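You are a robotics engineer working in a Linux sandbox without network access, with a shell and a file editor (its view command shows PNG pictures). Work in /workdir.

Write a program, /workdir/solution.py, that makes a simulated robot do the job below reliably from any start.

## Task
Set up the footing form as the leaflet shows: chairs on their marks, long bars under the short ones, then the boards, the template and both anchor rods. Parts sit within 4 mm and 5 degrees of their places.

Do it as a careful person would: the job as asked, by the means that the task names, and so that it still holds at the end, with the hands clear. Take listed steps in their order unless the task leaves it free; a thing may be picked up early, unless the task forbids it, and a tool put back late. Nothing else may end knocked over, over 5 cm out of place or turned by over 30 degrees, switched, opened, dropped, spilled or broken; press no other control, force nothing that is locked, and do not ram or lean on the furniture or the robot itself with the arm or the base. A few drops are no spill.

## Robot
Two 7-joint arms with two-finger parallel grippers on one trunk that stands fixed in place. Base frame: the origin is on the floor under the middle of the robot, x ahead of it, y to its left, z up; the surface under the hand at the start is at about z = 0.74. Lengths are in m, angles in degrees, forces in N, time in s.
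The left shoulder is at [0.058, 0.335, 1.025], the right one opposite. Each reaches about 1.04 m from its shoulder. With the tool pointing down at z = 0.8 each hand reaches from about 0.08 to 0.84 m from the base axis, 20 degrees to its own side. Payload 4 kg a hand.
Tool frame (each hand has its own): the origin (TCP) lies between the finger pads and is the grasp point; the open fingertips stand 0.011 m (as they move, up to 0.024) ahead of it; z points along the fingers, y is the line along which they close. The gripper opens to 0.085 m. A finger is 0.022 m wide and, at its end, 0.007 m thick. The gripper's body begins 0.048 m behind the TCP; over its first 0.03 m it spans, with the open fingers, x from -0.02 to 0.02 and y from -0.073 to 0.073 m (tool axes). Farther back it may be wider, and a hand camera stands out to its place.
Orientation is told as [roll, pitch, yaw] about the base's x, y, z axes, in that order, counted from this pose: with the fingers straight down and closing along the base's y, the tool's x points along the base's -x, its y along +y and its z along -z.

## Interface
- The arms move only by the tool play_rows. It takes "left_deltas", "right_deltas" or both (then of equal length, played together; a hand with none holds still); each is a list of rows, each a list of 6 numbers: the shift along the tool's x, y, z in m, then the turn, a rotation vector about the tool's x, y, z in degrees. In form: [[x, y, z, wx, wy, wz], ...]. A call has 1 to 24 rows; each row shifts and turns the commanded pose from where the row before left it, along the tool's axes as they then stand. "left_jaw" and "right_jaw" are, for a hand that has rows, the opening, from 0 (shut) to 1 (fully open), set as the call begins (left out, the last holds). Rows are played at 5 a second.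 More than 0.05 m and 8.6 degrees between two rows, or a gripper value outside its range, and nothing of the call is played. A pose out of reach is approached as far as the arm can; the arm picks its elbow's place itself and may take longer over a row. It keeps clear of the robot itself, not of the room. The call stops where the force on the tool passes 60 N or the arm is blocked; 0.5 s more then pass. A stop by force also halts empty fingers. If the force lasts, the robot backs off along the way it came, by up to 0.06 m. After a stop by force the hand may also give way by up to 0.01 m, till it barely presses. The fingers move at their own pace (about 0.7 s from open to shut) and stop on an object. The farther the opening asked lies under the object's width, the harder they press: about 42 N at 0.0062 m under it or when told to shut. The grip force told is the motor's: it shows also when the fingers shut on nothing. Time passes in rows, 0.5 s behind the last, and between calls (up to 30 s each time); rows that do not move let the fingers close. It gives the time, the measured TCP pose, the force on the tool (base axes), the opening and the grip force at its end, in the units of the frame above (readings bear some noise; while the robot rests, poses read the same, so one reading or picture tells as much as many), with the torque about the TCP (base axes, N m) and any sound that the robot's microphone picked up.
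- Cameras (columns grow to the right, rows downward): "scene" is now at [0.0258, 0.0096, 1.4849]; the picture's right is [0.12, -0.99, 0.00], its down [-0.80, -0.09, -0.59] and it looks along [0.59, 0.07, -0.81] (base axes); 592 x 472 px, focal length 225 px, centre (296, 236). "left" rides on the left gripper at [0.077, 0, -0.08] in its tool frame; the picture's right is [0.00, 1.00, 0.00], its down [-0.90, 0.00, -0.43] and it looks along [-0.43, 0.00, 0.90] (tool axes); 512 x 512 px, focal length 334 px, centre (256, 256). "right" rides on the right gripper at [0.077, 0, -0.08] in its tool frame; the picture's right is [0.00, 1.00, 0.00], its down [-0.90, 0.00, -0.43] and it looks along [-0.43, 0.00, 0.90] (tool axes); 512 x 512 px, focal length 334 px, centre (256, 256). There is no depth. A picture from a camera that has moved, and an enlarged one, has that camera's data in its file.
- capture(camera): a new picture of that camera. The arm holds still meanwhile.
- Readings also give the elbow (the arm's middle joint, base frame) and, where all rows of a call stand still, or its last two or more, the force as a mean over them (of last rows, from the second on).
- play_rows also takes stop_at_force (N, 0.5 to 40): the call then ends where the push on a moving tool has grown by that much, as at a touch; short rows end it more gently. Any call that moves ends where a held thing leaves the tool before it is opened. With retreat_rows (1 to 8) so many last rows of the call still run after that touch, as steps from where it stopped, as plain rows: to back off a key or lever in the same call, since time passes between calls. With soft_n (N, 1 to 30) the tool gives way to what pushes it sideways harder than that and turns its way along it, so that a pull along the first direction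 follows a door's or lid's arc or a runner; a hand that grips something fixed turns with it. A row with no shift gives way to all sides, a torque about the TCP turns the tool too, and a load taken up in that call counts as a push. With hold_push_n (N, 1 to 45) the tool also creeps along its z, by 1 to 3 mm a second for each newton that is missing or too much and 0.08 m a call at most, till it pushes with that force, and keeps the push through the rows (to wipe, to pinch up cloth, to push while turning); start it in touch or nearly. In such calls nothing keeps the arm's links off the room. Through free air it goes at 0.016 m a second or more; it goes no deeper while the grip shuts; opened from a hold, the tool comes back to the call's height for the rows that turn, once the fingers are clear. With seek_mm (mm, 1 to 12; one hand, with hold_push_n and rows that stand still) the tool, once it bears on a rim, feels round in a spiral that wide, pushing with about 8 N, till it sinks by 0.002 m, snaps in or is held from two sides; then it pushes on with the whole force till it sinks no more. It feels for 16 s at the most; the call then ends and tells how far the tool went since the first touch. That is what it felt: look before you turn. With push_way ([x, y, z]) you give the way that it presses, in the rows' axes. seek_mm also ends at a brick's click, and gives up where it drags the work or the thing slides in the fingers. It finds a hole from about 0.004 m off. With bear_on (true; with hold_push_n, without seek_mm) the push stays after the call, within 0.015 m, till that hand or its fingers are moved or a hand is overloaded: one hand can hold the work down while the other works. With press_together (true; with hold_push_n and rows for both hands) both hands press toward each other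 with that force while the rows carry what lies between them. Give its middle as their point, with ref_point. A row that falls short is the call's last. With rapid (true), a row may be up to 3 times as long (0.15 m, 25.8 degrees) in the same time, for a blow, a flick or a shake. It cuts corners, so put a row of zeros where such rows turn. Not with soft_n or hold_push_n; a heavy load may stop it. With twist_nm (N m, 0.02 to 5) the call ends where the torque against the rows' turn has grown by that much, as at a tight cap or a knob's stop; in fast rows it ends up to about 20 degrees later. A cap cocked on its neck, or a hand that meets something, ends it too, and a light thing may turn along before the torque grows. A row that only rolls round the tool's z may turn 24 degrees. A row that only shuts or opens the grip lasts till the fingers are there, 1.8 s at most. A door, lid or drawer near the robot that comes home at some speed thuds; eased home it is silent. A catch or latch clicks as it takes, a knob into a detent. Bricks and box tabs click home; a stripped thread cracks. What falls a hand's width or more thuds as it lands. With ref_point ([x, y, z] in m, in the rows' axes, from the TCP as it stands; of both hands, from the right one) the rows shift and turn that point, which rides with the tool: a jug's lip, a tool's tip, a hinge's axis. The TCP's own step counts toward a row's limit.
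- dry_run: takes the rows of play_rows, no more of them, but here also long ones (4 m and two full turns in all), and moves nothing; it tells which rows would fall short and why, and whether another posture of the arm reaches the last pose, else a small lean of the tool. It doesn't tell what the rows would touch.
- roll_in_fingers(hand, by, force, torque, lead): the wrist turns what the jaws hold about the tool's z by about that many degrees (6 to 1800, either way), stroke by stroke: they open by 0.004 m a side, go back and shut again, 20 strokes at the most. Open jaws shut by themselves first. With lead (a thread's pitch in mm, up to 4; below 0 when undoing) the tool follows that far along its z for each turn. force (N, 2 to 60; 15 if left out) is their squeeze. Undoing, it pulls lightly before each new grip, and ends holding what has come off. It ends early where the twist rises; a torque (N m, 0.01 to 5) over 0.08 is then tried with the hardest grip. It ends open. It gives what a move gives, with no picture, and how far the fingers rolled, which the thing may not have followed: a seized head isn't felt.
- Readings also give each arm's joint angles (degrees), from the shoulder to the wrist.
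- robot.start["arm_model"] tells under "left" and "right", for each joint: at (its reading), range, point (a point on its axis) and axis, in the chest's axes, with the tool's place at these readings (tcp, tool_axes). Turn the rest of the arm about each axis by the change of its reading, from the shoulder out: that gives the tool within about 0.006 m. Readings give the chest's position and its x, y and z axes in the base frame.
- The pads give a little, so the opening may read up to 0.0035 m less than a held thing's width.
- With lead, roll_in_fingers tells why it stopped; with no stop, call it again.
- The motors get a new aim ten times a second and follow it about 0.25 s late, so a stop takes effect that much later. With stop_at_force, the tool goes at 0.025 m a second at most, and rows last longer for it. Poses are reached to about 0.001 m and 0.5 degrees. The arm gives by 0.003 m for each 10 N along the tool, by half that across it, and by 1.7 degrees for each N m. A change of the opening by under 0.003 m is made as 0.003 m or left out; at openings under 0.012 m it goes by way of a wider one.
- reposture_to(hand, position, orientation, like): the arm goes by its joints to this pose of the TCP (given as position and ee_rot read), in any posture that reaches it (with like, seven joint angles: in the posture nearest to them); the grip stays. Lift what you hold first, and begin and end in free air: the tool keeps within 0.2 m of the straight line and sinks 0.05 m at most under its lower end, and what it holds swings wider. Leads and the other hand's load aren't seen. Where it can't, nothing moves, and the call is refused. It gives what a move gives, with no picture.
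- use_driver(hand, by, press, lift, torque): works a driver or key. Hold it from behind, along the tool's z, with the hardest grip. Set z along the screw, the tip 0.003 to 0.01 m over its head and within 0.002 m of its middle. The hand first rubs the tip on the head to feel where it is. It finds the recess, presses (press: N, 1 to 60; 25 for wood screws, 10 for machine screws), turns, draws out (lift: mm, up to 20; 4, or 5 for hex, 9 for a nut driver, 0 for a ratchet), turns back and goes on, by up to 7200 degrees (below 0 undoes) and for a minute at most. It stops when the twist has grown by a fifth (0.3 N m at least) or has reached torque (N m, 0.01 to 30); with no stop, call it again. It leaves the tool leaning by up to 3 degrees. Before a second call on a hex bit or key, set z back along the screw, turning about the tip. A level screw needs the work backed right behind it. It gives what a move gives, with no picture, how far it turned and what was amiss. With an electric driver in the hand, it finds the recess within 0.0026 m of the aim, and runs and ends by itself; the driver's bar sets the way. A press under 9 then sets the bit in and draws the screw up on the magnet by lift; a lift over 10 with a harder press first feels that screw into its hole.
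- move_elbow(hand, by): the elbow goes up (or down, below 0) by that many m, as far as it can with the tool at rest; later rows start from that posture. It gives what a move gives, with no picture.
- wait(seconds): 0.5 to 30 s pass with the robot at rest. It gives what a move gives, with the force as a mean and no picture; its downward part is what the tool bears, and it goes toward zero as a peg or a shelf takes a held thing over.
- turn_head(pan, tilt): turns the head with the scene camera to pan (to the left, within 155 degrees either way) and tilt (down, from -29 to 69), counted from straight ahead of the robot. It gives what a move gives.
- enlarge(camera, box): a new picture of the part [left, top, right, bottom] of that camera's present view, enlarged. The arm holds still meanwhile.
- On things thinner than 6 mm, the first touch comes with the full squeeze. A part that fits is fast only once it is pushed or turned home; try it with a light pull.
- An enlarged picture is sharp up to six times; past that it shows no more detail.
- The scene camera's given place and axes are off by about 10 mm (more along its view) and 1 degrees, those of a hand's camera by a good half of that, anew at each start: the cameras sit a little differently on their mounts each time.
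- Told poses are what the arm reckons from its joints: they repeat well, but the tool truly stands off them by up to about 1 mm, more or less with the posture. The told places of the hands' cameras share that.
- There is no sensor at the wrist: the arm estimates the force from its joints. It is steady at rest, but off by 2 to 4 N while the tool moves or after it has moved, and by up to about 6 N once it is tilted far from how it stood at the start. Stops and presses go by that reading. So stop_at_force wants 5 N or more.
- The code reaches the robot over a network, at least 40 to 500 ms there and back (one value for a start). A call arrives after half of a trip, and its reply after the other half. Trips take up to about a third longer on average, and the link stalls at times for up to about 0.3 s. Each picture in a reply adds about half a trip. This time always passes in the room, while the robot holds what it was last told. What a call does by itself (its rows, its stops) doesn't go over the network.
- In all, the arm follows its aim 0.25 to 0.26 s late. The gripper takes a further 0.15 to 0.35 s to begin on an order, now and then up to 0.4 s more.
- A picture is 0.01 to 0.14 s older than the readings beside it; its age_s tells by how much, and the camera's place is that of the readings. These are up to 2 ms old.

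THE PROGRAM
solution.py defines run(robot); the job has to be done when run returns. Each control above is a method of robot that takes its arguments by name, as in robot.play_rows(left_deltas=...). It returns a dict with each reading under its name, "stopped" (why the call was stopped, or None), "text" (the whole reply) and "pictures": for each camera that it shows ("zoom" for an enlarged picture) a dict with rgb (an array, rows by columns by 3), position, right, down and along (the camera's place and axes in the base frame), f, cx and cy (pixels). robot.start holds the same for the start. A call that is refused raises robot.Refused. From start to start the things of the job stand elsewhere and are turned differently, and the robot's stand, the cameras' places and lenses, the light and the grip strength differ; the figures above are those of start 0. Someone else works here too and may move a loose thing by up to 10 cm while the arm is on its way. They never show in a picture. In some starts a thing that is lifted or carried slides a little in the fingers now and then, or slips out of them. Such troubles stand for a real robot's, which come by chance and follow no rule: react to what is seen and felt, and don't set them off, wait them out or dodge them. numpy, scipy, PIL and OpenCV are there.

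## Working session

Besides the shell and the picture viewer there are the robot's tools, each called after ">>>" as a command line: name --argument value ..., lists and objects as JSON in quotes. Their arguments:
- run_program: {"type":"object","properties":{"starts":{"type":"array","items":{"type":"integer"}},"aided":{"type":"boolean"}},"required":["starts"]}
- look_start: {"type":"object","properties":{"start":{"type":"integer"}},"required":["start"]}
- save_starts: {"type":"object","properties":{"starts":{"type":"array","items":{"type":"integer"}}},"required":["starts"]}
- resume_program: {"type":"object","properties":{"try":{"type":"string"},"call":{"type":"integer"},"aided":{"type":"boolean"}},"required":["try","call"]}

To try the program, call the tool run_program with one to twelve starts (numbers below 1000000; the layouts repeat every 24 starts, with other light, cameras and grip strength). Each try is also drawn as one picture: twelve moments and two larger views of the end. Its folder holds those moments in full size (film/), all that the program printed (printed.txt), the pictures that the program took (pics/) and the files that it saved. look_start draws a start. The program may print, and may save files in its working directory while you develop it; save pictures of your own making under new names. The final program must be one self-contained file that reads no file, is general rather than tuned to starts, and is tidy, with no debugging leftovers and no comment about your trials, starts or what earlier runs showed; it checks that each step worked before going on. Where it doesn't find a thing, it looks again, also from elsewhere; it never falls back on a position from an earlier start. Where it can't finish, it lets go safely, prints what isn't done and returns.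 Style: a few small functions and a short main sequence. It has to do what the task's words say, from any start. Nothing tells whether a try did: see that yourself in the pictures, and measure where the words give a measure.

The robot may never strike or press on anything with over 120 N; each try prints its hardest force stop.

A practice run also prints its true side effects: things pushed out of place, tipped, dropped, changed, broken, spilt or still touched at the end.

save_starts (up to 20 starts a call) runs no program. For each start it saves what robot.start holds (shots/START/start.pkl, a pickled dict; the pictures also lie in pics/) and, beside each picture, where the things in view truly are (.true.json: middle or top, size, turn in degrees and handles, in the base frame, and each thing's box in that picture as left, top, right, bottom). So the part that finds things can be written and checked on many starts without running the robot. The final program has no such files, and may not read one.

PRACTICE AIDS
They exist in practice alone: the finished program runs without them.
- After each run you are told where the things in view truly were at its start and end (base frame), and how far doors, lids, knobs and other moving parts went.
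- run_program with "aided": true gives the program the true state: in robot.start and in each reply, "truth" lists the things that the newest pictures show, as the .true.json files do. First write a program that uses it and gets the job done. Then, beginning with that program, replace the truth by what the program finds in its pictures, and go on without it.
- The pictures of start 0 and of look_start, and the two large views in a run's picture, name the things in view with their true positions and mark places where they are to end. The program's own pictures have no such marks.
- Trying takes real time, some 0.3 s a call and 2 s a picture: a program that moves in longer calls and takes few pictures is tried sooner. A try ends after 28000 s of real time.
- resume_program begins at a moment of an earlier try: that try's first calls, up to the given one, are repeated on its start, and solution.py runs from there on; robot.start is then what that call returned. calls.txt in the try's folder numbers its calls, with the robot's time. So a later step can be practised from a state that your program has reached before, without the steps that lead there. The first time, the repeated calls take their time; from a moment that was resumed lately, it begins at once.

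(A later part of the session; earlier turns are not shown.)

```bash
cd /workdir && grep -vE "track|look|plan|Traceback|File|\^|Done" runs/021_start102/log.txt | sed -E 's/^\[[^]]*\]//; s/[(),'"'"']//g' | cut -c1-150 | head -90
```

```text
 FILL long board [0.736 0.118 0.752]
 TRIAL 0 0
   before [s [620 250 804] 2 0 s [630 -24 804] 2 0 l [736 117 891] -88 0]
    48: h 48.3 xy [-0.7  0.7] F [ 0.6 -0.3 -1.7] 
    39: h 39.9 xy [0.1 0.5] F [ 1.2 -1.1  0. ] 
   caught [s [620 250 804] 2 0 s [630 -24 804] 2 0 l [735 117 837] -88 0]
   loose  [s [619 249 804] 2 0 s [630 -24 804] 2 0 l [735 117 796] -88 0]
   lifted [s [619 249 804] 2 0 s [630 -24 804] 2 0 l [735 117 891] -88 0]
 TRIAL 0 1.5
   before [s [619 249 804] 2 0 s [630 -24 804] 2 0 l [737 117 890] -88 0]
    48: h 48.5 xy [-1.8  1.2] F [ 0.5 -1.4 -2.7] 
    39: h 41.3 xy [-0.9  0.9] F [ 1.  -1.9 -0.9] 
   caught [s [620 249 804] 2 0 s [630 -24 804] 2 0 l [736 117 836] -88 1]
   loose  [s [620 249 804] 2 0 s [630 -24 804] 2 0 l [736 117 796] -88 0]
   lifted [s [619 249 804] 3 0 s [630 -23 804] 3 0 l [736 119 877] -88 0]
 TRIAL 0 -1.5
   before [s [619 249 804] 3 0 s [630 -23 804] 3 0 l [734 118 891] -88 1]
    48: h 48.8 xy [-0.2 -1.9] F [ 1.4 -0.5 -2.1] 
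    39: h 41.1 xy [-0.1 -0.6] F [ 1.6  2.2 -0.1] 
   caught [s [619 249 804] 3 0 s [630 -23 804] 2 0 l [734 117 837] -88 0]
   loose  [s [619 247 804] 4 0 s [629 -23 804] 2 0 l [735 117 796] -88 0]
   lifted [s [619 247 804] 4 0 s [629 -23 804] 2 0 l [735 118 890] -88 0]
 TRIAL 1.5 0
   before [s [619 247 804] 4 0 s [629 -23 804] 2 0 l [735 116 891] -88 1]
    48: h 48.0 xy [ 1.1 -0.7] F [ 0.2 -1.1 -2.5] 
    39: h 40.4 xy [ 1.1 -0.1] F [0.6 0.9 0.2] 
   caught [s [619 247 804] 3 0 s [628 -24 804] 2 0 l [734 117 837] -88 1]
   loose  [s [619 248 804] 3 0 s [629 -24 804] 2 0 l [735 117 796] -88 0]
   lifted [s [619 248 804] 3 0 s [629 -24 804] 2 0 l [735 117 890] -88 0]
 TRIAL -1.5 0
   before [s [619 248 804] 3 0 s [629 -24 804] 2 0 l [734 118 891] -88 1]
    48: h 48.0 xy [-2.9  0.1] F [ 1.  1. -2.] 
    39: h 40.2 xy [-1.4 -0.7] F [ 1.4  0.3 -0.4] 
   caught [s [618 248 805] 3 0 s [628 -24 804] 2 0 l [733 118 837] -88 1]
   loose  [s [617 248 804] 3 0 s [628 -23 804] 3 0 l [733 118 796] -88 0]
   lifted [s [616 248 804] 3 0 s [627 -23 804] 3 0 l [733 119 890] -88 0]
 TRIAL 0 2.5
   before [s [616 248 804] 3 0 s [627 -23 804] 3 0 l [736 119 892] -88 1]
    48: h 48.0 xy [-0.2  2.6] F [ 0.2 -0.2 -1.1] 
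    39: h 42.0 xy [-0.   2.1] F [-0.5 -2.5  3.3] 
   caught [s [616 249 805] 3 0 s [628 -23 804] 3 0 l [735 119 839] -88 1]
   loose  [s [616 249 804] 3 0 s [628 -23 804] 3 0 l [733 119 796] -87 0]
    play failed left stopped in row 11 left hand: the held thing left the tool; the commanded pose is now the [0.0535 0.0021] [ -1.5  69.5 -58.2  33.8
   lifted [s [616 249 804] 3 0 s [628 -23 804] 3 0 l [733 119 796] -88 0]
 TRIAL 0 -2.5
    base casting board [ 0.7  0.8 -1.2] dy0.5 s0.80/1421
 stock 15 4 [] 0 0 0 0 0 0 0 0 0 0 0 0 0 0 88
 FILL long board [0.514 0.109 0.752]
 TRIAL 0 0
   before [s [616 249 804] 3 0 s [628 -23 804] 3 0 l [733 119 796] -88 0 l [511 107 890] -88 0]
    48: h 48.7 xy [-0.5 -0.4] F [ 0.3 -1.  -2.3] 
    39: h 41.3 xy [ 0.1 -0.3] F [ 0.1 -0.3  1.6] 
   caught [s [616 249 804] 3 0 s [628 -23 805] 3 0 l [733 119 796] -88 0 l [511 107 837] -88 0]
   loose  [s [616 249 804] 3 0 s [628 -23 804] 3 0 l [733 119 796] -88 0 l [511 107 837] -88 1]
   lifted [s [623 250 804] 3 0 s [635 -23 804] 3 0 l [740 118 797] -87 1 l [520 106 924] -88 3]
 TRIAL 0 1.5
   before [s [623 250 804] 3 0 s [635 -23 804] 3 0 l [740 118 797] -87 1 l [518 109 893] -88 0]
    48: h 47.5 xy [-0.2  1.8] F [-0.1 -1.  -1. ] 
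    39: h 39.1 xy [-0.1  2. ] F [-0.5 -1.3 -0.9] 
   caught [s [623 250 804] 3 0 s [635 -23 804] 3 0 l [740 118 797] -87 1 l [518 108 837] -88 0]
   loose  [s [623 249 804] 2 0 s [635 -23 804] 3 0 l [740 118 797] -87 1 l [518 108 796] -88 0]
   lifted [s [624 250 804] 2 0 s [635 -22 804] 2 0 l [740 118 797] -88 1 l [518 109 796] -88 0]
 TRIAL 0 -1.5
    base casting board [-0.1  0.2 -1.1] dy0.4 s0.77/1006
 stock 15 4 [] 0 0 0 0 0 0 0 0 0 0 0 0 0 88 96
 FILL long board [0.514 0.109 0.752]
 TRIAL 0 0
   before [s [624 250 804] 2 0 s [635 -23 804] 3 0 l [740 118 797] -88 1 l [517 108 892] -88 1]
    48: h 48.6 xy [-0.6  0.7] F [-0.4 -1.5 -1.1] 
    39: h 40.0 xy [ 0.3 -0.4] F [-0.9 -0.4 -0.2] 
   caught [s [624 249 804] 2 0 s [635 -23 804] 3 0 l [740 118 797] -88 1 l [517 108 838] -88 0]
   loose  [s [624 249 804] 2 0 s [635 -23 804] 2 0 l [740 118 797] -88 1 l [519 108 797] -88 1]
    play failed right None [0.021  0.0154] [29.1 74.8 -4.6  1.5 -6.8 92.9 61.8] [ 1.2 -0.3 -0.4]
   lifted [s [624 250 804] 2 0 s [635 -23 804] 2 0 l [740 118 797] -88 1 l [519 108 797] -88 1]
 TRIAL 0 1.5
    base casting board [ 0.2  0.4 -1.1] dy0.4 s0.73/946
 stock 15 4 [] 0 0 0 0 0 0 0 0 0 0 0 0 0 88 94
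 FILL long board [0.514 0.109 0.752]
 TRIAL 0 0
   before [s [624 250 804] 2 0 s [635 -23 804] 2 0 l [740 118 797] -88 1 l [516 107 897] -88 0]
    48: h 47.4 xy [0.4 0.3] F [ 1.6 -0.8  0.5] 
    39: h 39.5 xy [ 0.4 -0.7] F [ 0.6 -1.8  0.2] 
   caught [s [624 250 804] 3 0 s [635 -23 804] 3 0 l [740 118 797] -88 1 l [516 108 839] -88 1]
   loose  [s [624 250 804] 3 0 s [635 -23 804] 3 0 l [740 118 797] -88 1 l [519 108 797] -88 1]
    play failed right None [0.0285 0.0072] [ 34.2  74.7   9.    1.1  -6.7 100.3  58.8] [ 0.7 -0.7  1.1]
   lifted [s [624 250 804] 3 0 s [635 -23 804] 3 0 l [740 118 797] -88 1 l [519 108 797] -88 1]
 TRIAL 0 1.5
    base casting board [ 0.3  0.2 -1.1] dy0.5 s0.78/930
 stock 15 4 [] 0 0 0 0 0 0 0 0 0 0 0 0 0 88 84
 FILL long board [0.514 0.109 0.752]
```

```bash
cd /workdir; ls; wc -l src/*.py dev/*.py
```

```text
dev
pics
runs
shots
solution.py
src
src_v1
src_v2
src_v3
src_v4
src_v5
start0
stock
   421 src/a_geo.py
   174 src/b_view.py
   176 src/c_arm.py
   367 src/d_find.py
   192 src/e_cell.py
   202 src/f_plan.py
   470 src/g_work.py
    37 dev/base.py
    28 dev/collect.py
     6 dev/collect2.py
    21 dev/common.py
     7 dev/ed.py
    31 dev/exp_aim.py
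    30 dev/exp_long.py
    27 dev/kin.py
    28 dev/load.py
    13 dev/m1.py
    12 dev/m2.py
    30 dev/m3.py
    76 dev/meas.py
    15 dev/mont.py
    12 dev/stock.py
    17 dev/t1.py
     6 dev/t10.py
    28 dev/t11.py
    11 dev/t12.py
    12 dev/t13.py
     6 dev/t14.py
    14 dev/t15.py
    19 dev/t16.py
    29 dev/t17.py
    26 dev/t18.py
    26 dev/t19.py
    13 dev/t2.py
    19 dev/t20.py
     6 dev/t21.py
    14 dev/t22.py
    33 dev/t3.py
    13 dev/t4.py
    12 dev/t5.py
    20 dev/t6.py
    21 dev/t7.py
    19 dev/t8.py
    24 dev/t9.py
   116 dev/tail.py
    27 dev/x_insert.py
  2906 total
```

```bash
cd /workdir; cat src/a_geo.py src/b_view.py
```

```text
"""Sets up the footing form: chairs, long bars, short bars, boards, template, anchor rods.

Parts are found by colour and shape, then measured by fitting their edge models to the
pictures. All poses are 4x4 matrices in the base frame; lengths in m, angles in radians.
"""
from collections import Counter, namedtuple
from contextlib import contextmanager, suppress
from functools import cached_property, lru_cache
from itertools import product

import cv2
import numpy as np
from numpy.linalg import inv, norm
from scipy.linalg import block_diag
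from scipy.ndimage import gaussian_filter1d
from scipy.optimize import least_squares
from scipy.spatial.transform import Rotation

DEG = np.pi / 180
TABLE = 0.74


# ---------------------------------------------------------------- geometry

def frame(shift=(0, 0, 0), turn=(0, 0, 0)):
    pose = np.eye(4)
    pose[:3, :3] = cv2.Rodrigues(np.array(turn, float))[0]
    pose[:3, 3] = shift
    return pose


def flat(x, y, z, yaw=0.0):
    return frame((x, y, z), (0, 0, yaw))


def nudge(six):
    return frame(six[:3], six[3:6])


def raised(pose, height):
    return frame((0, 0, height)) @ pose


def apply(pose, points):
    return np.asarray(points) @ pose[:3, :3].T + pose[:3, 3]


def turn_of(pose):
    return Rotation.from_matrix(pose[:3, :3]).as_rotvec()


def yaw_of(pose):
    return np.arctan2(pose[1, 0] - pose[0, 1], pose[0, 0] + pose[1, 1])


def wrap(angle):
    return (angle + np.pi) % (2 * np.pi) - np.pi


def unit(vectors):
    return vectors / np.maximum(norm(vectors, axis=-1, keepdims=True), 1e-12)


def gap(a, b):
    """Distance and angle between two poses."""
    return norm(a[:3, 3] - b[:3, 3]), norm(turn_of(inv(a) @ b))


def part_way(a, b, share):
    step = inv(a) @ b
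    return a @ frame(share * step[:3, 3], share * turn_of(step))


def tool_pose(point, heading, lean=(0, 0)):
    """Fingers down, camera toward the heading, then the fingers swung toward the lean."""
    return frame(point, (lean[1], -lean[0], 0)) @ flat(0, 0, 0, heading) @ np.diag([1., -1, -1, 1])


def heading_and_lean(tools):
    x, z = tools[..., :3, 0], tools[..., :3, 2]
    ahead = x[..., :2] + z[..., :2] * x[..., 2:] / (1.000001 - z[..., 2:])
    return np.arctan2(ahead[..., 1], ahead[..., 0]), unit(z[..., :2]) * np.arccos(np.clip(-z[..., 2:], -1, 1))


# ---------------------------------------------------------------- shapes

class Shape:
    """Boxes and cylinders (along x) that hide and obstruct, and edges to match in pictures.

    An edge sample is a row: point, tangent, and the side that is brighter (zero if unknown).
    """

    def __init__(self, spacing=0.004, vagueness=0.0004):
        self.spacing, self.vagueness, self.boxes, self.cylinders = spacing, vagueness, [], []
        self.edges = np.zeros((0, 9))

    def box(self, x, y, z):
        self.boxes.append(np.sort([x, y, z]).T)

    def cylinder(self, start, end, radius):
        self.cylinders.append((start, end, radius))
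        self.box((start, end), (-radius, radius), (-radius, radius))

    def line(self, a, b, bright=(0, 0, 0)):
        a, b = np.array(a, float), np.array(b, float)
        count = max(1, round(norm(b - a) / self.spacing))
        rows = [np.r_[a + (b - a) * (i + 0.5) / count, unit(b - a), bright] for i in range(count)]
        self.edges = np.vstack([self.edges, rows])

    def outline(self, x, y, z, inside=0, corner=0.0):
        """A level rectangle; inside is 1 where it is brighter than its surroundings, -1 where darker."""
        (x0, x1), (y0, y1) = sorted(x), sorted(y)
        for side, sign in ((y0, inside), (y1, -inside)):
            self.line((x0 + corner, side, z), (x1 - corner, side, z), (0, sign, 0))
        for side, sign in ((x0, inside), (x1, -inside)):
            self.line((side, y0 + corner, z), (side, y1 - corner, z), (sign, 0, 0))

    def uprights(self, xs, ys, z):
        for x, y in product(xs, ys):
            self.line((x, y, z[0]), (x, y, z[1]))

    def hole(self, x, z, radius):
        for angle in np.arange(12) * np.pi / 6:
            out = np.array([np.cos(angle), np.sin(angle), 0])
            self.edges = np.vstack([self.edges, np.r_[(x, 0, z) + radius * out, -out[1], out[0], 0, out]])

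    def samples(self, eye):
        """The edges, with the outlines that the cylinders show to an eye in the shape's frame."""
        rows = [self.edges]
        toward = np.r_[0, unit(eye[1:])]
        across = np.cross((1, 0, 0), toward)
        for start, end, radius in self.cylinders:
            count = max(1, round((end - start) / self.spacing))
            along = np.outer(start + (end - start) * (np.arange(count) + 0.5) / count, (1, 0, 0))
            cosine = min(radius / max(norm(eye[1:]), 1e-6), 1)
            for sign in (-1, 1):
                out = cosine * toward + sign * np.sqrt(1 - cosine ** 2) * across
                rows.append(np.c_[along + radius * out, np.tile(np.r_[1, 0, 0, out], (count, 1))])
            for x, sign in ((start, -1), (end, 1)):
                facing = np.sign(eye[0] - x) == sign
                angles = np.linspace(-1.1, 1.1, int(radius / 0.0009)) + np.pi * facing
                out = np.outer(np.cos(angles), toward) + np.outer(np.sin(angles), across)
                rows.append(np.c_[(x, 0, 0) + radius * out, np.cross((1, 0, 0), out),
                                  np.tile((sign, 0, 0), (len(out), 1))])
        return np.vstack(rows)

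    @cached_property
    def corners(self):
        return np.array([corner for low, high in self.boxes for corner in product(*zip(low, high))])

    @cached_property
    def bounds(self):
        return np.array([self.corners.min(0), self.corners.max(0)])

    @cached_property
    def core(self):
        """Points spread through the inside of the boxes."""
        points = []
        for low, high in self.boxes:
            counts = np.ceil((high - low) / max(2.5 * self.spacing, 0.0075)).astype(int)
            axes = [a + (b - a) * (np.arange(n) + 0.5) / n for a, b, n in zip(low, high, counts)]
            points.append(np.stack(np.meshgrid(*axes), -1).reshape(-1, 3))
        return np.vstack(points)

    @cached_property
    def skin(self):
        """Points on the surface, closer on the thin pieces."""
        points = []
        for low, high in self.boxes:
            spacing = np.clip((high - low).min() / 3, 0.003, 0.012)
            axes = [np.linspace(a, b, int(np.ceil((b - a) / spacing)) + 1) for a, b in zip(low, high)]
            grid = np.stack(np.meshgrid(*axes), -1).reshape(-1, 3)
            points.append(grid[((grid == low) | (grid == high)).any(1)])
            if self.cylinders:
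                points[-1][:, 1:] *= high[1] / np.maximum(norm(points[-1][:, 1:], axis=1, keepdims=True), high[1])
        return np.vstack(points)


def both(half):
    return -half, half


THICK, HIGH, NOTCH, NOTCH_DEPTH, TAB = 0.019, 0.0889, 0.0206, 0.045, 0.0196
MARK_X, MARK_Y = 0.075, 0.05
WALL_X, WALL_Y = 0.1365, 0.1111
PLATE, SEAT, CHAIR_HIGH, POSTS, PIN = 0.012, 0.0297, 0.06, 0.027, 0.016
BAR, GROOVE = 0.0127, 0.0127
ROD_HOLE, ROD_BELOW, NUT_TOP, ROD_TOP, WASHER = 0.035, 0.08, 0.014, 0.035, 0.016


def casting_shape():
    shape = Shape(0.007, 0.00015)
    shape.box(both(0.1845), both(0.157), (-PLATE, 0))
    shape.outline(both(0.1843), both(0.157), -0.0005)
    for x, y in product(both(MARK_X), both(MARK_Y)):
        for half, inside in ((0.0245, 1), (0.0215, -1)):
            shape.outline((x - half, x + half), (y - half, y + half), 0, inside, 0.003)
    for sign in (-1, 1):
        for x, y in (((sign * 0.147, sign * 0.166), both(0.07)), (both(0.08), (sign * 0.1215, sign * 0.1405))):
            shape.box(x, y, (0, 0.0117))
            shape.outline(x, y, 0.0117, 1)
    return shape


def chair_shape():
    shape = Shape(0.002)
    shape.box(both(0.02), both(0.02), (0, 0.0035))
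    shape.outline(both(0.02), both(0.02), 0.0035, corner=0.005)
    shape.outline(both(0.02), both(0.02), 0, corner=0.005)
    shape.box(both(0.0115), both(0.0115), (SEAT - 0.004, SEAT))
    shape.outline(both(0.0115), both(0.0115), SEAT, corner=0.005)
    for sx, sy in product((-1, 1), repeat=2):
        x, y = (sx * 0.007, sx * 0.0135), (sy * 0.007, sy * 0.0135)
        tip_x, tip_y = (sx * 0.0105, sx * 0.0135), (sy * 0.0105, sy * 0.0135)
        shape.box(x, y, (0.0035, 0.05))
        shape.box(tip_x, tip_y, (0.05, CHAIR_HIGH))
        shape.uprights(x, y, (0.005, 0.049))
        shape.uprights(x[1:], y[1:], (0.049, CHAIR_HIGH))
        shape.outline(tip_x, tip_y, CHAIR_HIGH)
    return shape


def bar_shape(length):
    shape = Shape()
    shape.cylinder(-length / 2, length / 2, BAR / 2 - 0.0004)
    return shape


def board_shape(notch_at, open_above):
    """A board on its edge, with a notch near each end; those with notches above carry a pin."""
    shape, y, top = Shape(), both(THICK / 2), HIGH - 0.0007
    inner, outer, end = notch_at - NOTCH / 2, notch_at + NOTCH / 2, notch_at + NOTCH / 2 + TAB
    floor = HIGH - NOTCH_DEPTH if open_above else NOTCH_DEPTH
    body, toothed = ((0, floor), (floor, top)) if open_above else ((floor, top), (0, floor))
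    teeth = [(-end, -outer), both(inner), (outer, end)]
    shape.box(both(end), y, body)
    for x in teeth:
        shape.box(x, y, toothed)
    for x in teeth if open_above else [both(end)]:
        shape.outline(x, y, top, 1)
    for x in [both(end)] if open_above else teeth:
        shape.outline(x, y, 0.0003)
    for x in ((-outer, -inner), (inner, outer)):
        shape.outline(x, y, floor)
        shape.uprights(x, y, toothed)
    shape.uprights(both(end), y, (0, top))
    if open_above:
        shape.box(both(0.003), both(0.003), (top, HIGH + PIN))
    return shape


def template_shape():
    shape = Shape()
    shape.box(both(0.158), both(0.019), (0, THICK - 0.0007))
    for z in (0.0007, THICK - 0.0007):
        shape.outline(both(0.158), both(0.019), z)
    for sign, (x, radius) in product((-1, 1), ((ROD_HOLE, 0.0069), (WALL_X, 0.00365))):
        shape.hole(sign * x, THICK - 0.0009, radius)
    return shape


def rod_shape():
    """Along x from the tip to the top, with the origin under the washer."""
    shape = Shape(0.003)
    for start, end, radius in ((-ROD_BELOW, 0, 0.006), (0, 0.003, WASHER), (0.003, NUT_TOP, 0.0103),
                               (NUT_TOP, ROD_TOP, 0.006)):
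        shape.cylinder(start, end, radius)
    return shape


def block_shape():
    shape = Shape()
    shape.box(both(0.065), both(0.03), (0, 0.0395))
    shape.outline(both(0.065), both(0.03), 0.0395, 1)
    for x in both(0.03):
        shape.hole(x, 0.04, 0.0072)
    return shape


def rest_shape():
    shape = Shape()
    for sign in (-1, 1):
        beam, rail = (sign * 0.048, sign * 0.067), (sign * 0.069, sign * 0.083)
        shape.box(both(0.085), beam, (0, GROOVE))
        shape.box(rail, both(0.048), (0, 0.01))
        shape.outline(rail, both(0.048), 0.01, 1)
        for x in ((-0.085, -0.074), (-0.052, -0.032), (-0.01, 0.01), (0.032, 0.052), (0.074, 0.085)):
            shape.box(x, beam, (GROOVE, 0.022))
            shape.outline(x, beam, 0.022, 1)
    return shape


def leaflet_shape():
    """Behind its lower edge, which runs along y."""
    shape = Shape()
    for step in range(6):
        shape.box((0.028 * step if step else -0.012, 0.2), both(0.212), (0, 0.045 * (step + 1)))
    return shape


def fingertip_reach(opening):
    return np.sqrt(0.0572 ** 2 - (opening / 2 - 0.0055) ** 2) - 0.0329


@lru_cache(None)
def gripper_shape(opening):
    shape, half, tip = Shape(), opening / 2, fingertip_reach(opening)
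    for sign in (-1, 1):
        for x, inner, outer, near, far in ((0.011, 0, 0.007, 0.012, 0), (0.011, 0, 0.010, 0.024, 0.012),
                                           (0.011, 0, 0.014, 0.038, 0.024), (0.0195, 0.002, 0.032, 0.072, 0.038)):
            shape.box(both(x), (sign * (half + inner), sign * (half + outer)), (tip - near, tip - far))
    shape.box(both(0.02), both(0.073), (-0.1, -0.048))
    shape.box(both(0.04), both(0.045), (-0.15, -0.075))
    shape.box(both(0.047), both(0.047), (-0.36, -0.15))
    shape.box((0.047, 0.08), both(0.047), (-0.2, -0.14))
    shape.box((0.058, 0.106), both(0.02), (-0.12, -0.074))
    return shape


def fingertips_shape():
    """The outline that the open pads show to the hand's camera."""
    shape, tip = Shape(0.0015, 0), fingertip_reach(0.085)
    shape.box(both(0.001), both(0.001), (0, 0.001))
    for sign in (-1, 1):
        inner = sign * 0.0425
        shape.line((0.009, inner, tip), (-0.009, inner, tip), (0, -sign, 0))
        shape.line((-0.011, inner, tip - 0.003), (-0.011, inner, tip - 0.034), (0, -sign, 0))
        shape.line((0.011, inner, tip), (0.011, inner + sign * 0.006, tip))
    return shape


ROUND = ("long bar", "short bar", "rod")
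SHAPES = {
    "casting board": casting_shape(), "chair": chair_shape(),
    "long bar": bar_shape(0.21), "short bar": bar_shape(0.16),
    "short board": board_shape(WALL_Y, True), "long board": board_shape(WALL_X, False),
    "template": template_shape(), "rod": rod_shape(),
    "rod block": block_shape(), "bar rest": rest_shape(), "leaflet": leaflet_shape(),
    "fingertips": fingertips_shape(),
}


def crossing(boxes, eye, rays):
    """How far along each ray it enters and leaves each box."""
    a, b = (boxes[:, 0] - eye) / rays, (boxes[:, 1] - eye) / rays
    return np.minimum(a, b).max(2), np.maximum(a, b).min(2)


class Thing:
    """A shape at a pose. A fitted thing also tells what share of how many edge samples were met."""

    def __init__(self, kind, pose, shape=None):
        self.kind, self.pose, self.shape = kind, pose, shape or SHAPES[kind]
        self.share, self.count = 0.0, 0

    @property
    def at(self):
        return self.pose[:3, 3]

    @property
    def corners(self):
        return apply(self.pose, self.shape.corners)

    @property
    def middle(self):
        return apply(self.pose, self.shape.bounds.mean(0))

    @property
    def fallen(self):
        return self.kind not in ROUND and self.pose[2, 2] < 0.7

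    @property
    def confirmed(self):
        return self.share > 0.55 and self.count > 40

    @property
    def refuted(self):
        return self.share < 0.38 and self.count > 70

    def moved(self, pose):
        return Thing(self.kind, pose, self.shape)

    def stray(self, other):
        """How far the corners of the same thing in another pose are from these, at most."""
        return norm(other.corners - self.corners, axis=1).max()

    def adopt(self, fit):
        """Takes on a new measurement; one that differs by no more than its noise counts half."""
        self.pose = part_way(self.pose, fit.pose, 0.5) if self.stray(fit) < 0.002 else fit.pose

    def distance(self, points, limit=np.inf):
        """Of each point from the thing, up to the limit; below zero inside."""
        (low, high), boxes = self.shape.bounds, np.array(self.shape.boxes)
        local, distances = apply(inv(self.pose), points), np.full(len(points), limit)
        if self.shape.cylinders:
            local[:, 1], local[:, 2] = norm(local[:, 1:], axis=1), 0
        near = ((local > low - limit) & (local < high + limit)).all(1)
        out = np.maximum(boxes[:, 0] - local[near, None], local[near, None] - boxes[:, 1])
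        distances[near] = (norm(np.maximum(out, 0), axis=2) + np.minimum(out.max(2), 0)).min(1)
        return np.minimum(distances, limit)

    def hides(self, points, eye):
        """Which points lie behind the thing, seen from the eye."""
        back = inv(self.pose)
        eye = apply(back, eye)
        rays = (apply(back, points) - eye)[:, None] + 1e-9
        enter, leave = crossing(self.shape.bounds[None], eye, rays)
        hidden = ((enter < leave) & (enter < 1) & (leave > 0))[:, 0]
        if not hidden.any():
            return hidden
        rays = rays[hidden]
        enter, leave = crossing(np.array(self.shape.boxes) + [[0.0004], [-0.0004]], eye, rays)
        if self.shape.cylinders:
            radii = np.array([cylinder[2] for cylinder in self.shape.cylinders]) - 0.0004
            square = (rays[..., 1:] ** 2).sum(2)
            middle = -(rays[..., 1:] @ eye[1:]) / square
            spread = middle ** 2 - (eye[1:] @ eye[1:] - radii ** 2) / square
            half = np.where(spread > 0, np.sqrt(abs(spread)), -1)
            enter, leave = np.maximum(enter, middle - half), np.minimum(leave, middle + half)
        hidden[hidden] = ((enter < leave) & (enter < 1) & (enter > 0)).any(1)
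        return hidden


# ---------------------------------------------------------------- pictures and edge fitting

class View:
    """A picture, the pose of its camera, and the parts of the robot that may be in the way."""

    def __init__(self, picture, pose, blockers=(), tint=0.0):
        self.rgb, self.tint, self.cues = picture["rgb"].astype(np.float32), tint, {}
        self.focal, self.centre = picture["f"], np.array([picture["cx"], picture["cy"]]) - 0.5
        self.pose, self.blockers = pose, blockers

    @property
    def eye(self):
        return self.pose[:3, 3]

    @cached_property
    def redness(self):
        """A picture in which only the chairs stand out, whatever light falls on them."""
        rgb = self.rgb / np.float32(np.exp(self.tint))
        return np.maximum(300 * (rgb[..., :1] - rgb[..., 1:2]) / (rgb.sum(2, keepdims=True) + 25), 25).repeat(3, 2)

    def pixels(self, seen):
        """Of points in the camera's frame."""
        return seen[..., :2] / np.maximum(seen[..., 2:], 1e-3) * self.focal + self.centre

    def project(self, points):
        return self.pixels(apply(inv(self.pose), points))

    def shows(self, pixels, margin=3):
        return ((pixels > margin) & (pixels < np.array(self.rgb.shape[1::-1]) - 1 - margin)).all(-1)

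    def sees(self, points, things=()):
        clear = self.shows(self.project(points))
        for thing in [*self.blockers, *things]:
            clear[clear] = ~thing.hides(points[clear], self.eye)
        return clear

    def free(self, things, level):
        """A mask of the pixels in which nothing known stands over that level."""
        mask = np.zeros(self.rgb.shape[:2], np.float32)
        mask[2:-2, 2:-2] = 1
        for thing in [*self.blockers, *things]:
            for corners in thing.corners.reshape(-1, 8, 3):
                seen = apply(inv(self.pose), np.maximum(corners, (-np.inf, -np.inf, level)))
                if corners[:, 2].max() > level and seen[:, 2].min() > 0.01:
                    cv2.fillConvexPoly(mask, cv2.convexHull(np.int32(self.pixels(seen).round())), 0)
        return mask


def told_pose(picture):
    axes = Rotation.from_matrix(np.c_[picture["right"], picture["down"], picture["along"]])
    return frame(picture["position"], axes.as_rotvec())


def lookup(image, pixels):
    pixels = pixels.astype(np.float32)
    return cv2.remap(image, pixels[..., 0], pixels[..., 1], cv2.INTER_LINEAR, borderMode=cv2.BORDER_REPLICATE)


class Trace:
    """The edge samples of a thing that a view shows, and the picture's edges next to them."""

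    def __init__(self, view, thing, others):
        eye = apply(inv(thing.pose), view.eye)
        samples = thing.shape.samples(eye)
        rays = samples[:, :3] - eye
        across = np.cross(unit(rays), samples[:, 3:6])
        apart = norm(across, axis=1) * thing.shape.spacing * view.focal / norm(rays, axis=1)
        keep = np.diff(np.cumsum(np.minimum(apart / 2, 1)) // 1, prepend=0) > 0
        self.view, self.image, self.vagueness, self.sided = view, view.rgb, thing.shape.vagueness, thing.kind != "rod"
        if thing.kind == "chair":
            beyond = [apply(thing.pose, eye + 2 * (rays + side * unit(across))) for side in both(0.001)]
            left, right = (thing.hides(points, view.eye) for points in beyond)
            samples[:, 6:], keep, self.image = unit(across) * (right - 0.5)[:, None], keep & (left != right), view.redness
        self.samples = samples[keep][view.sees(apply(thing.pose, samples[keep, :3]), [thing, *others])]
        self.points, self.met = self.samples[:, :3], np.zeros(len(self.samples), bool)

    def search(self, seen_pose, width):
        """Looks across each sample for the strongest few edges within about that distance."""
        def pixels(offsets):
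            return self.view.pixels(apply(seen_pose, self.points + 1e-4 * offsets))
        scale = self.view.focal / apply(seen_pose, self.points)[:, 2]
        self.width, self.slack = np.clip(round(width * np.median(scale)), 3, 45), np.maximum(0.00035 * scale, 0.7)
        self.origin = pixels(0)
        tangent = unit(pixels(self.samples[:, 3:6]) - self.origin)
        self.normal = tangent[:, ::-1] * (1, -1)
        side = np.sign(((pixels(self.samples[:, 6:]) - self.origin) * self.normal).sum(1))
        self.swell, polarity = side * np.hypot(0.4, self.vagueness * scale), (side * self.sided)[:, None]
        steps = np.arange(-self.width - 3, self.width + 3.1, 0.5)
        across = self.origin[:, None] + steps[:, None] * self.normal[:, None]
        colours = sum(lookup(self.image, across + k * tangent[:, None]) for k in (-2, -1, 0, 1, 2)) / 5
        slope = 2 * gaussian_filter1d(colours, 1.5, axis=1, order=1)
        strength = np.where(polarity, polarity * slope.mean(2), norm(slope, axis=2) / 1.73)
        left, middle, right = strength[:, 4:-6], strength[:, 5:-5], strength[:, 6:-4]
        peaks = np.where((middle > left) & (middle >= right), middle, 0)
        fine = steps[5:-5] + 0.25 * (left - right) / np.minimum(left - 2 * middle + right, -1e-6)
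        best = np.argsort(-peaks, axis=1)[:, :4]
        peaks = np.take_along_axis(peaks, best, 1)
        self.found = np.take_along_axis(fine, best, 1)
        self.weight = np.clip((peaks - 1.5) / 5, 0, 1) * np.clip(peaks / (0.5 * peaks[:, :1] + 1e-6), 0, 1)

    def offsets(self, seen_pose):
        return ((self.view.pixels(apply(seen_pose, self.points)) - self.origin) * self.normal).sum(1)

    def pull(self, offsets, narrowing):
        """How far each sample lies from its likely edge, and the weight of that."""
        spread = np.maximum(self.width / narrowing, self.slack)
        misses = self.found - offsets[:, None]
        likely = self.weight * np.exp(-0.5 * (misses / spread[:, None]) ** 2)
        total = likely.sum(1)
        miss, sure = (likely * misses).sum(1) / (total + 1e-9), total / (total + 0.2)
        self.met = (sure > 0.4) & (abs(miss) < 1.7 * self.slack)
        return miss, sure / np.maximum(spread, 1) ** 2


def align(pairs, arrange, sigma, widths):
    """Finds the parameters, each with its prior spread, that lay the models on the pictures' edges.

    pairs holds (view, thing, other things); arrange gives, for each pair, the thing's pose in the
    camera's frame. The bright parts of each pair may also look a little swollen or shrunk.
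    Returns the parameters and the last trace of each pair.
    """
    sigma = np.array(sigma, float)
    values = np.zeros(len(sigma))
    for width in widths:
        poses = arrange(values)
        traces = [Trace(view, thing.moved(view.pose @ pose), others) for (view, thing, others), pose in zip(pairs, poses)]
        live = [(i, trace) for i, trace in enumerate(traces) if len(trace.points)]
        if not live:
            break
        for i, trace in live:
            trace.search(poses[i], width)

        def offsets(parameters):
            moved = arrange(parameters)
            return np.concatenate([trace.offsets(moved[i]) for i, trace in live])

        slopes = np.stack([offsets(values + step) / 1e-5 for step in 1e-5 * np.eye(len(sigma))], 1)
        slopes = np.hstack([slopes, block_diag(*[trace.swell[:, None] for _, trace in live])])
        begun, firmness = np.r_[values, np.zeros(len(live))], np.r_[sigma ** -2, np.ones(len(live))]
        cuts, change = np.cumsum([len(trace.points) for _, trace in live])[:-1], np.zeros(len(begun))
        for narrowing in np.geomspace(2, 6, 8):
            now = np.split(slopes @ change, cuts)
            misses, weights = np.hstack([trace.pull(part, narrowing) for (_, trace), part in zip(live, now)])
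            normal = slopes.T @ (weights[:, None] * slopes) + np.diag(firmness)
            change += np.linalg.solve(normal, slopes.T @ (weights * misses) - firmness * (begun + change))
        values = values + change[:len(sigma)]
    return values, traces


def refine(thing, views, others, sigma, anchors=(), pivot=None, widths=(0.008, 0.003)):
    """The thing fitted to the views. It may move as sigma says, in the pivot's axes or its own.

    Each view may be a little off; the anchors, things whose poses are known, set it right.
    """
    pivot, centre = thing.pose if pivot is None else pivot, frame(thing.middle)
    held, backs = inv(pivot) @ thing.pose, [inv(view.pose) @ centre for view in views]
    pairs = [(view, thing, others) for view in views]
    pairs += [(view, anchor, [thing, *others]) for anchor in anchors for view in views]

    def arrange(values):
        cameras = [back @ nudge(six) @ frame(-thing.middle) for back, six in zip(backs, values[6:].reshape(-1, 6))]
        poses = [pivot @ nudge(values) @ held] + [anchor.pose for anchor in anchors]
        return [camera @ pose for pose in poses for camera in cameras]

    jitter = [0.001] * 3 + [0.002] * 3 if anchors else [0.0005, 0.0005, 0.001] + [0.0005] * 3
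    values, traces = align(pairs, arrange, [*sigma, *jitter * len(views)], widths)
    fitted = thing.moved(pivot @ nudge(values) @ held)
    met = np.concatenate([trace.met for trace in traces[:len(views)]])
    lengthwise = np.concatenate([abs(trace.samples[:, 3]) > 0.7 for trace in traces[:len(views)]])
    shares = [met[group].mean() for group in (lengthwise, ~lengthwise) if group.sum() >= 5]
    fitted.share, fitted.count = np.mean(shares or 0), len(met)
    return fitted
```

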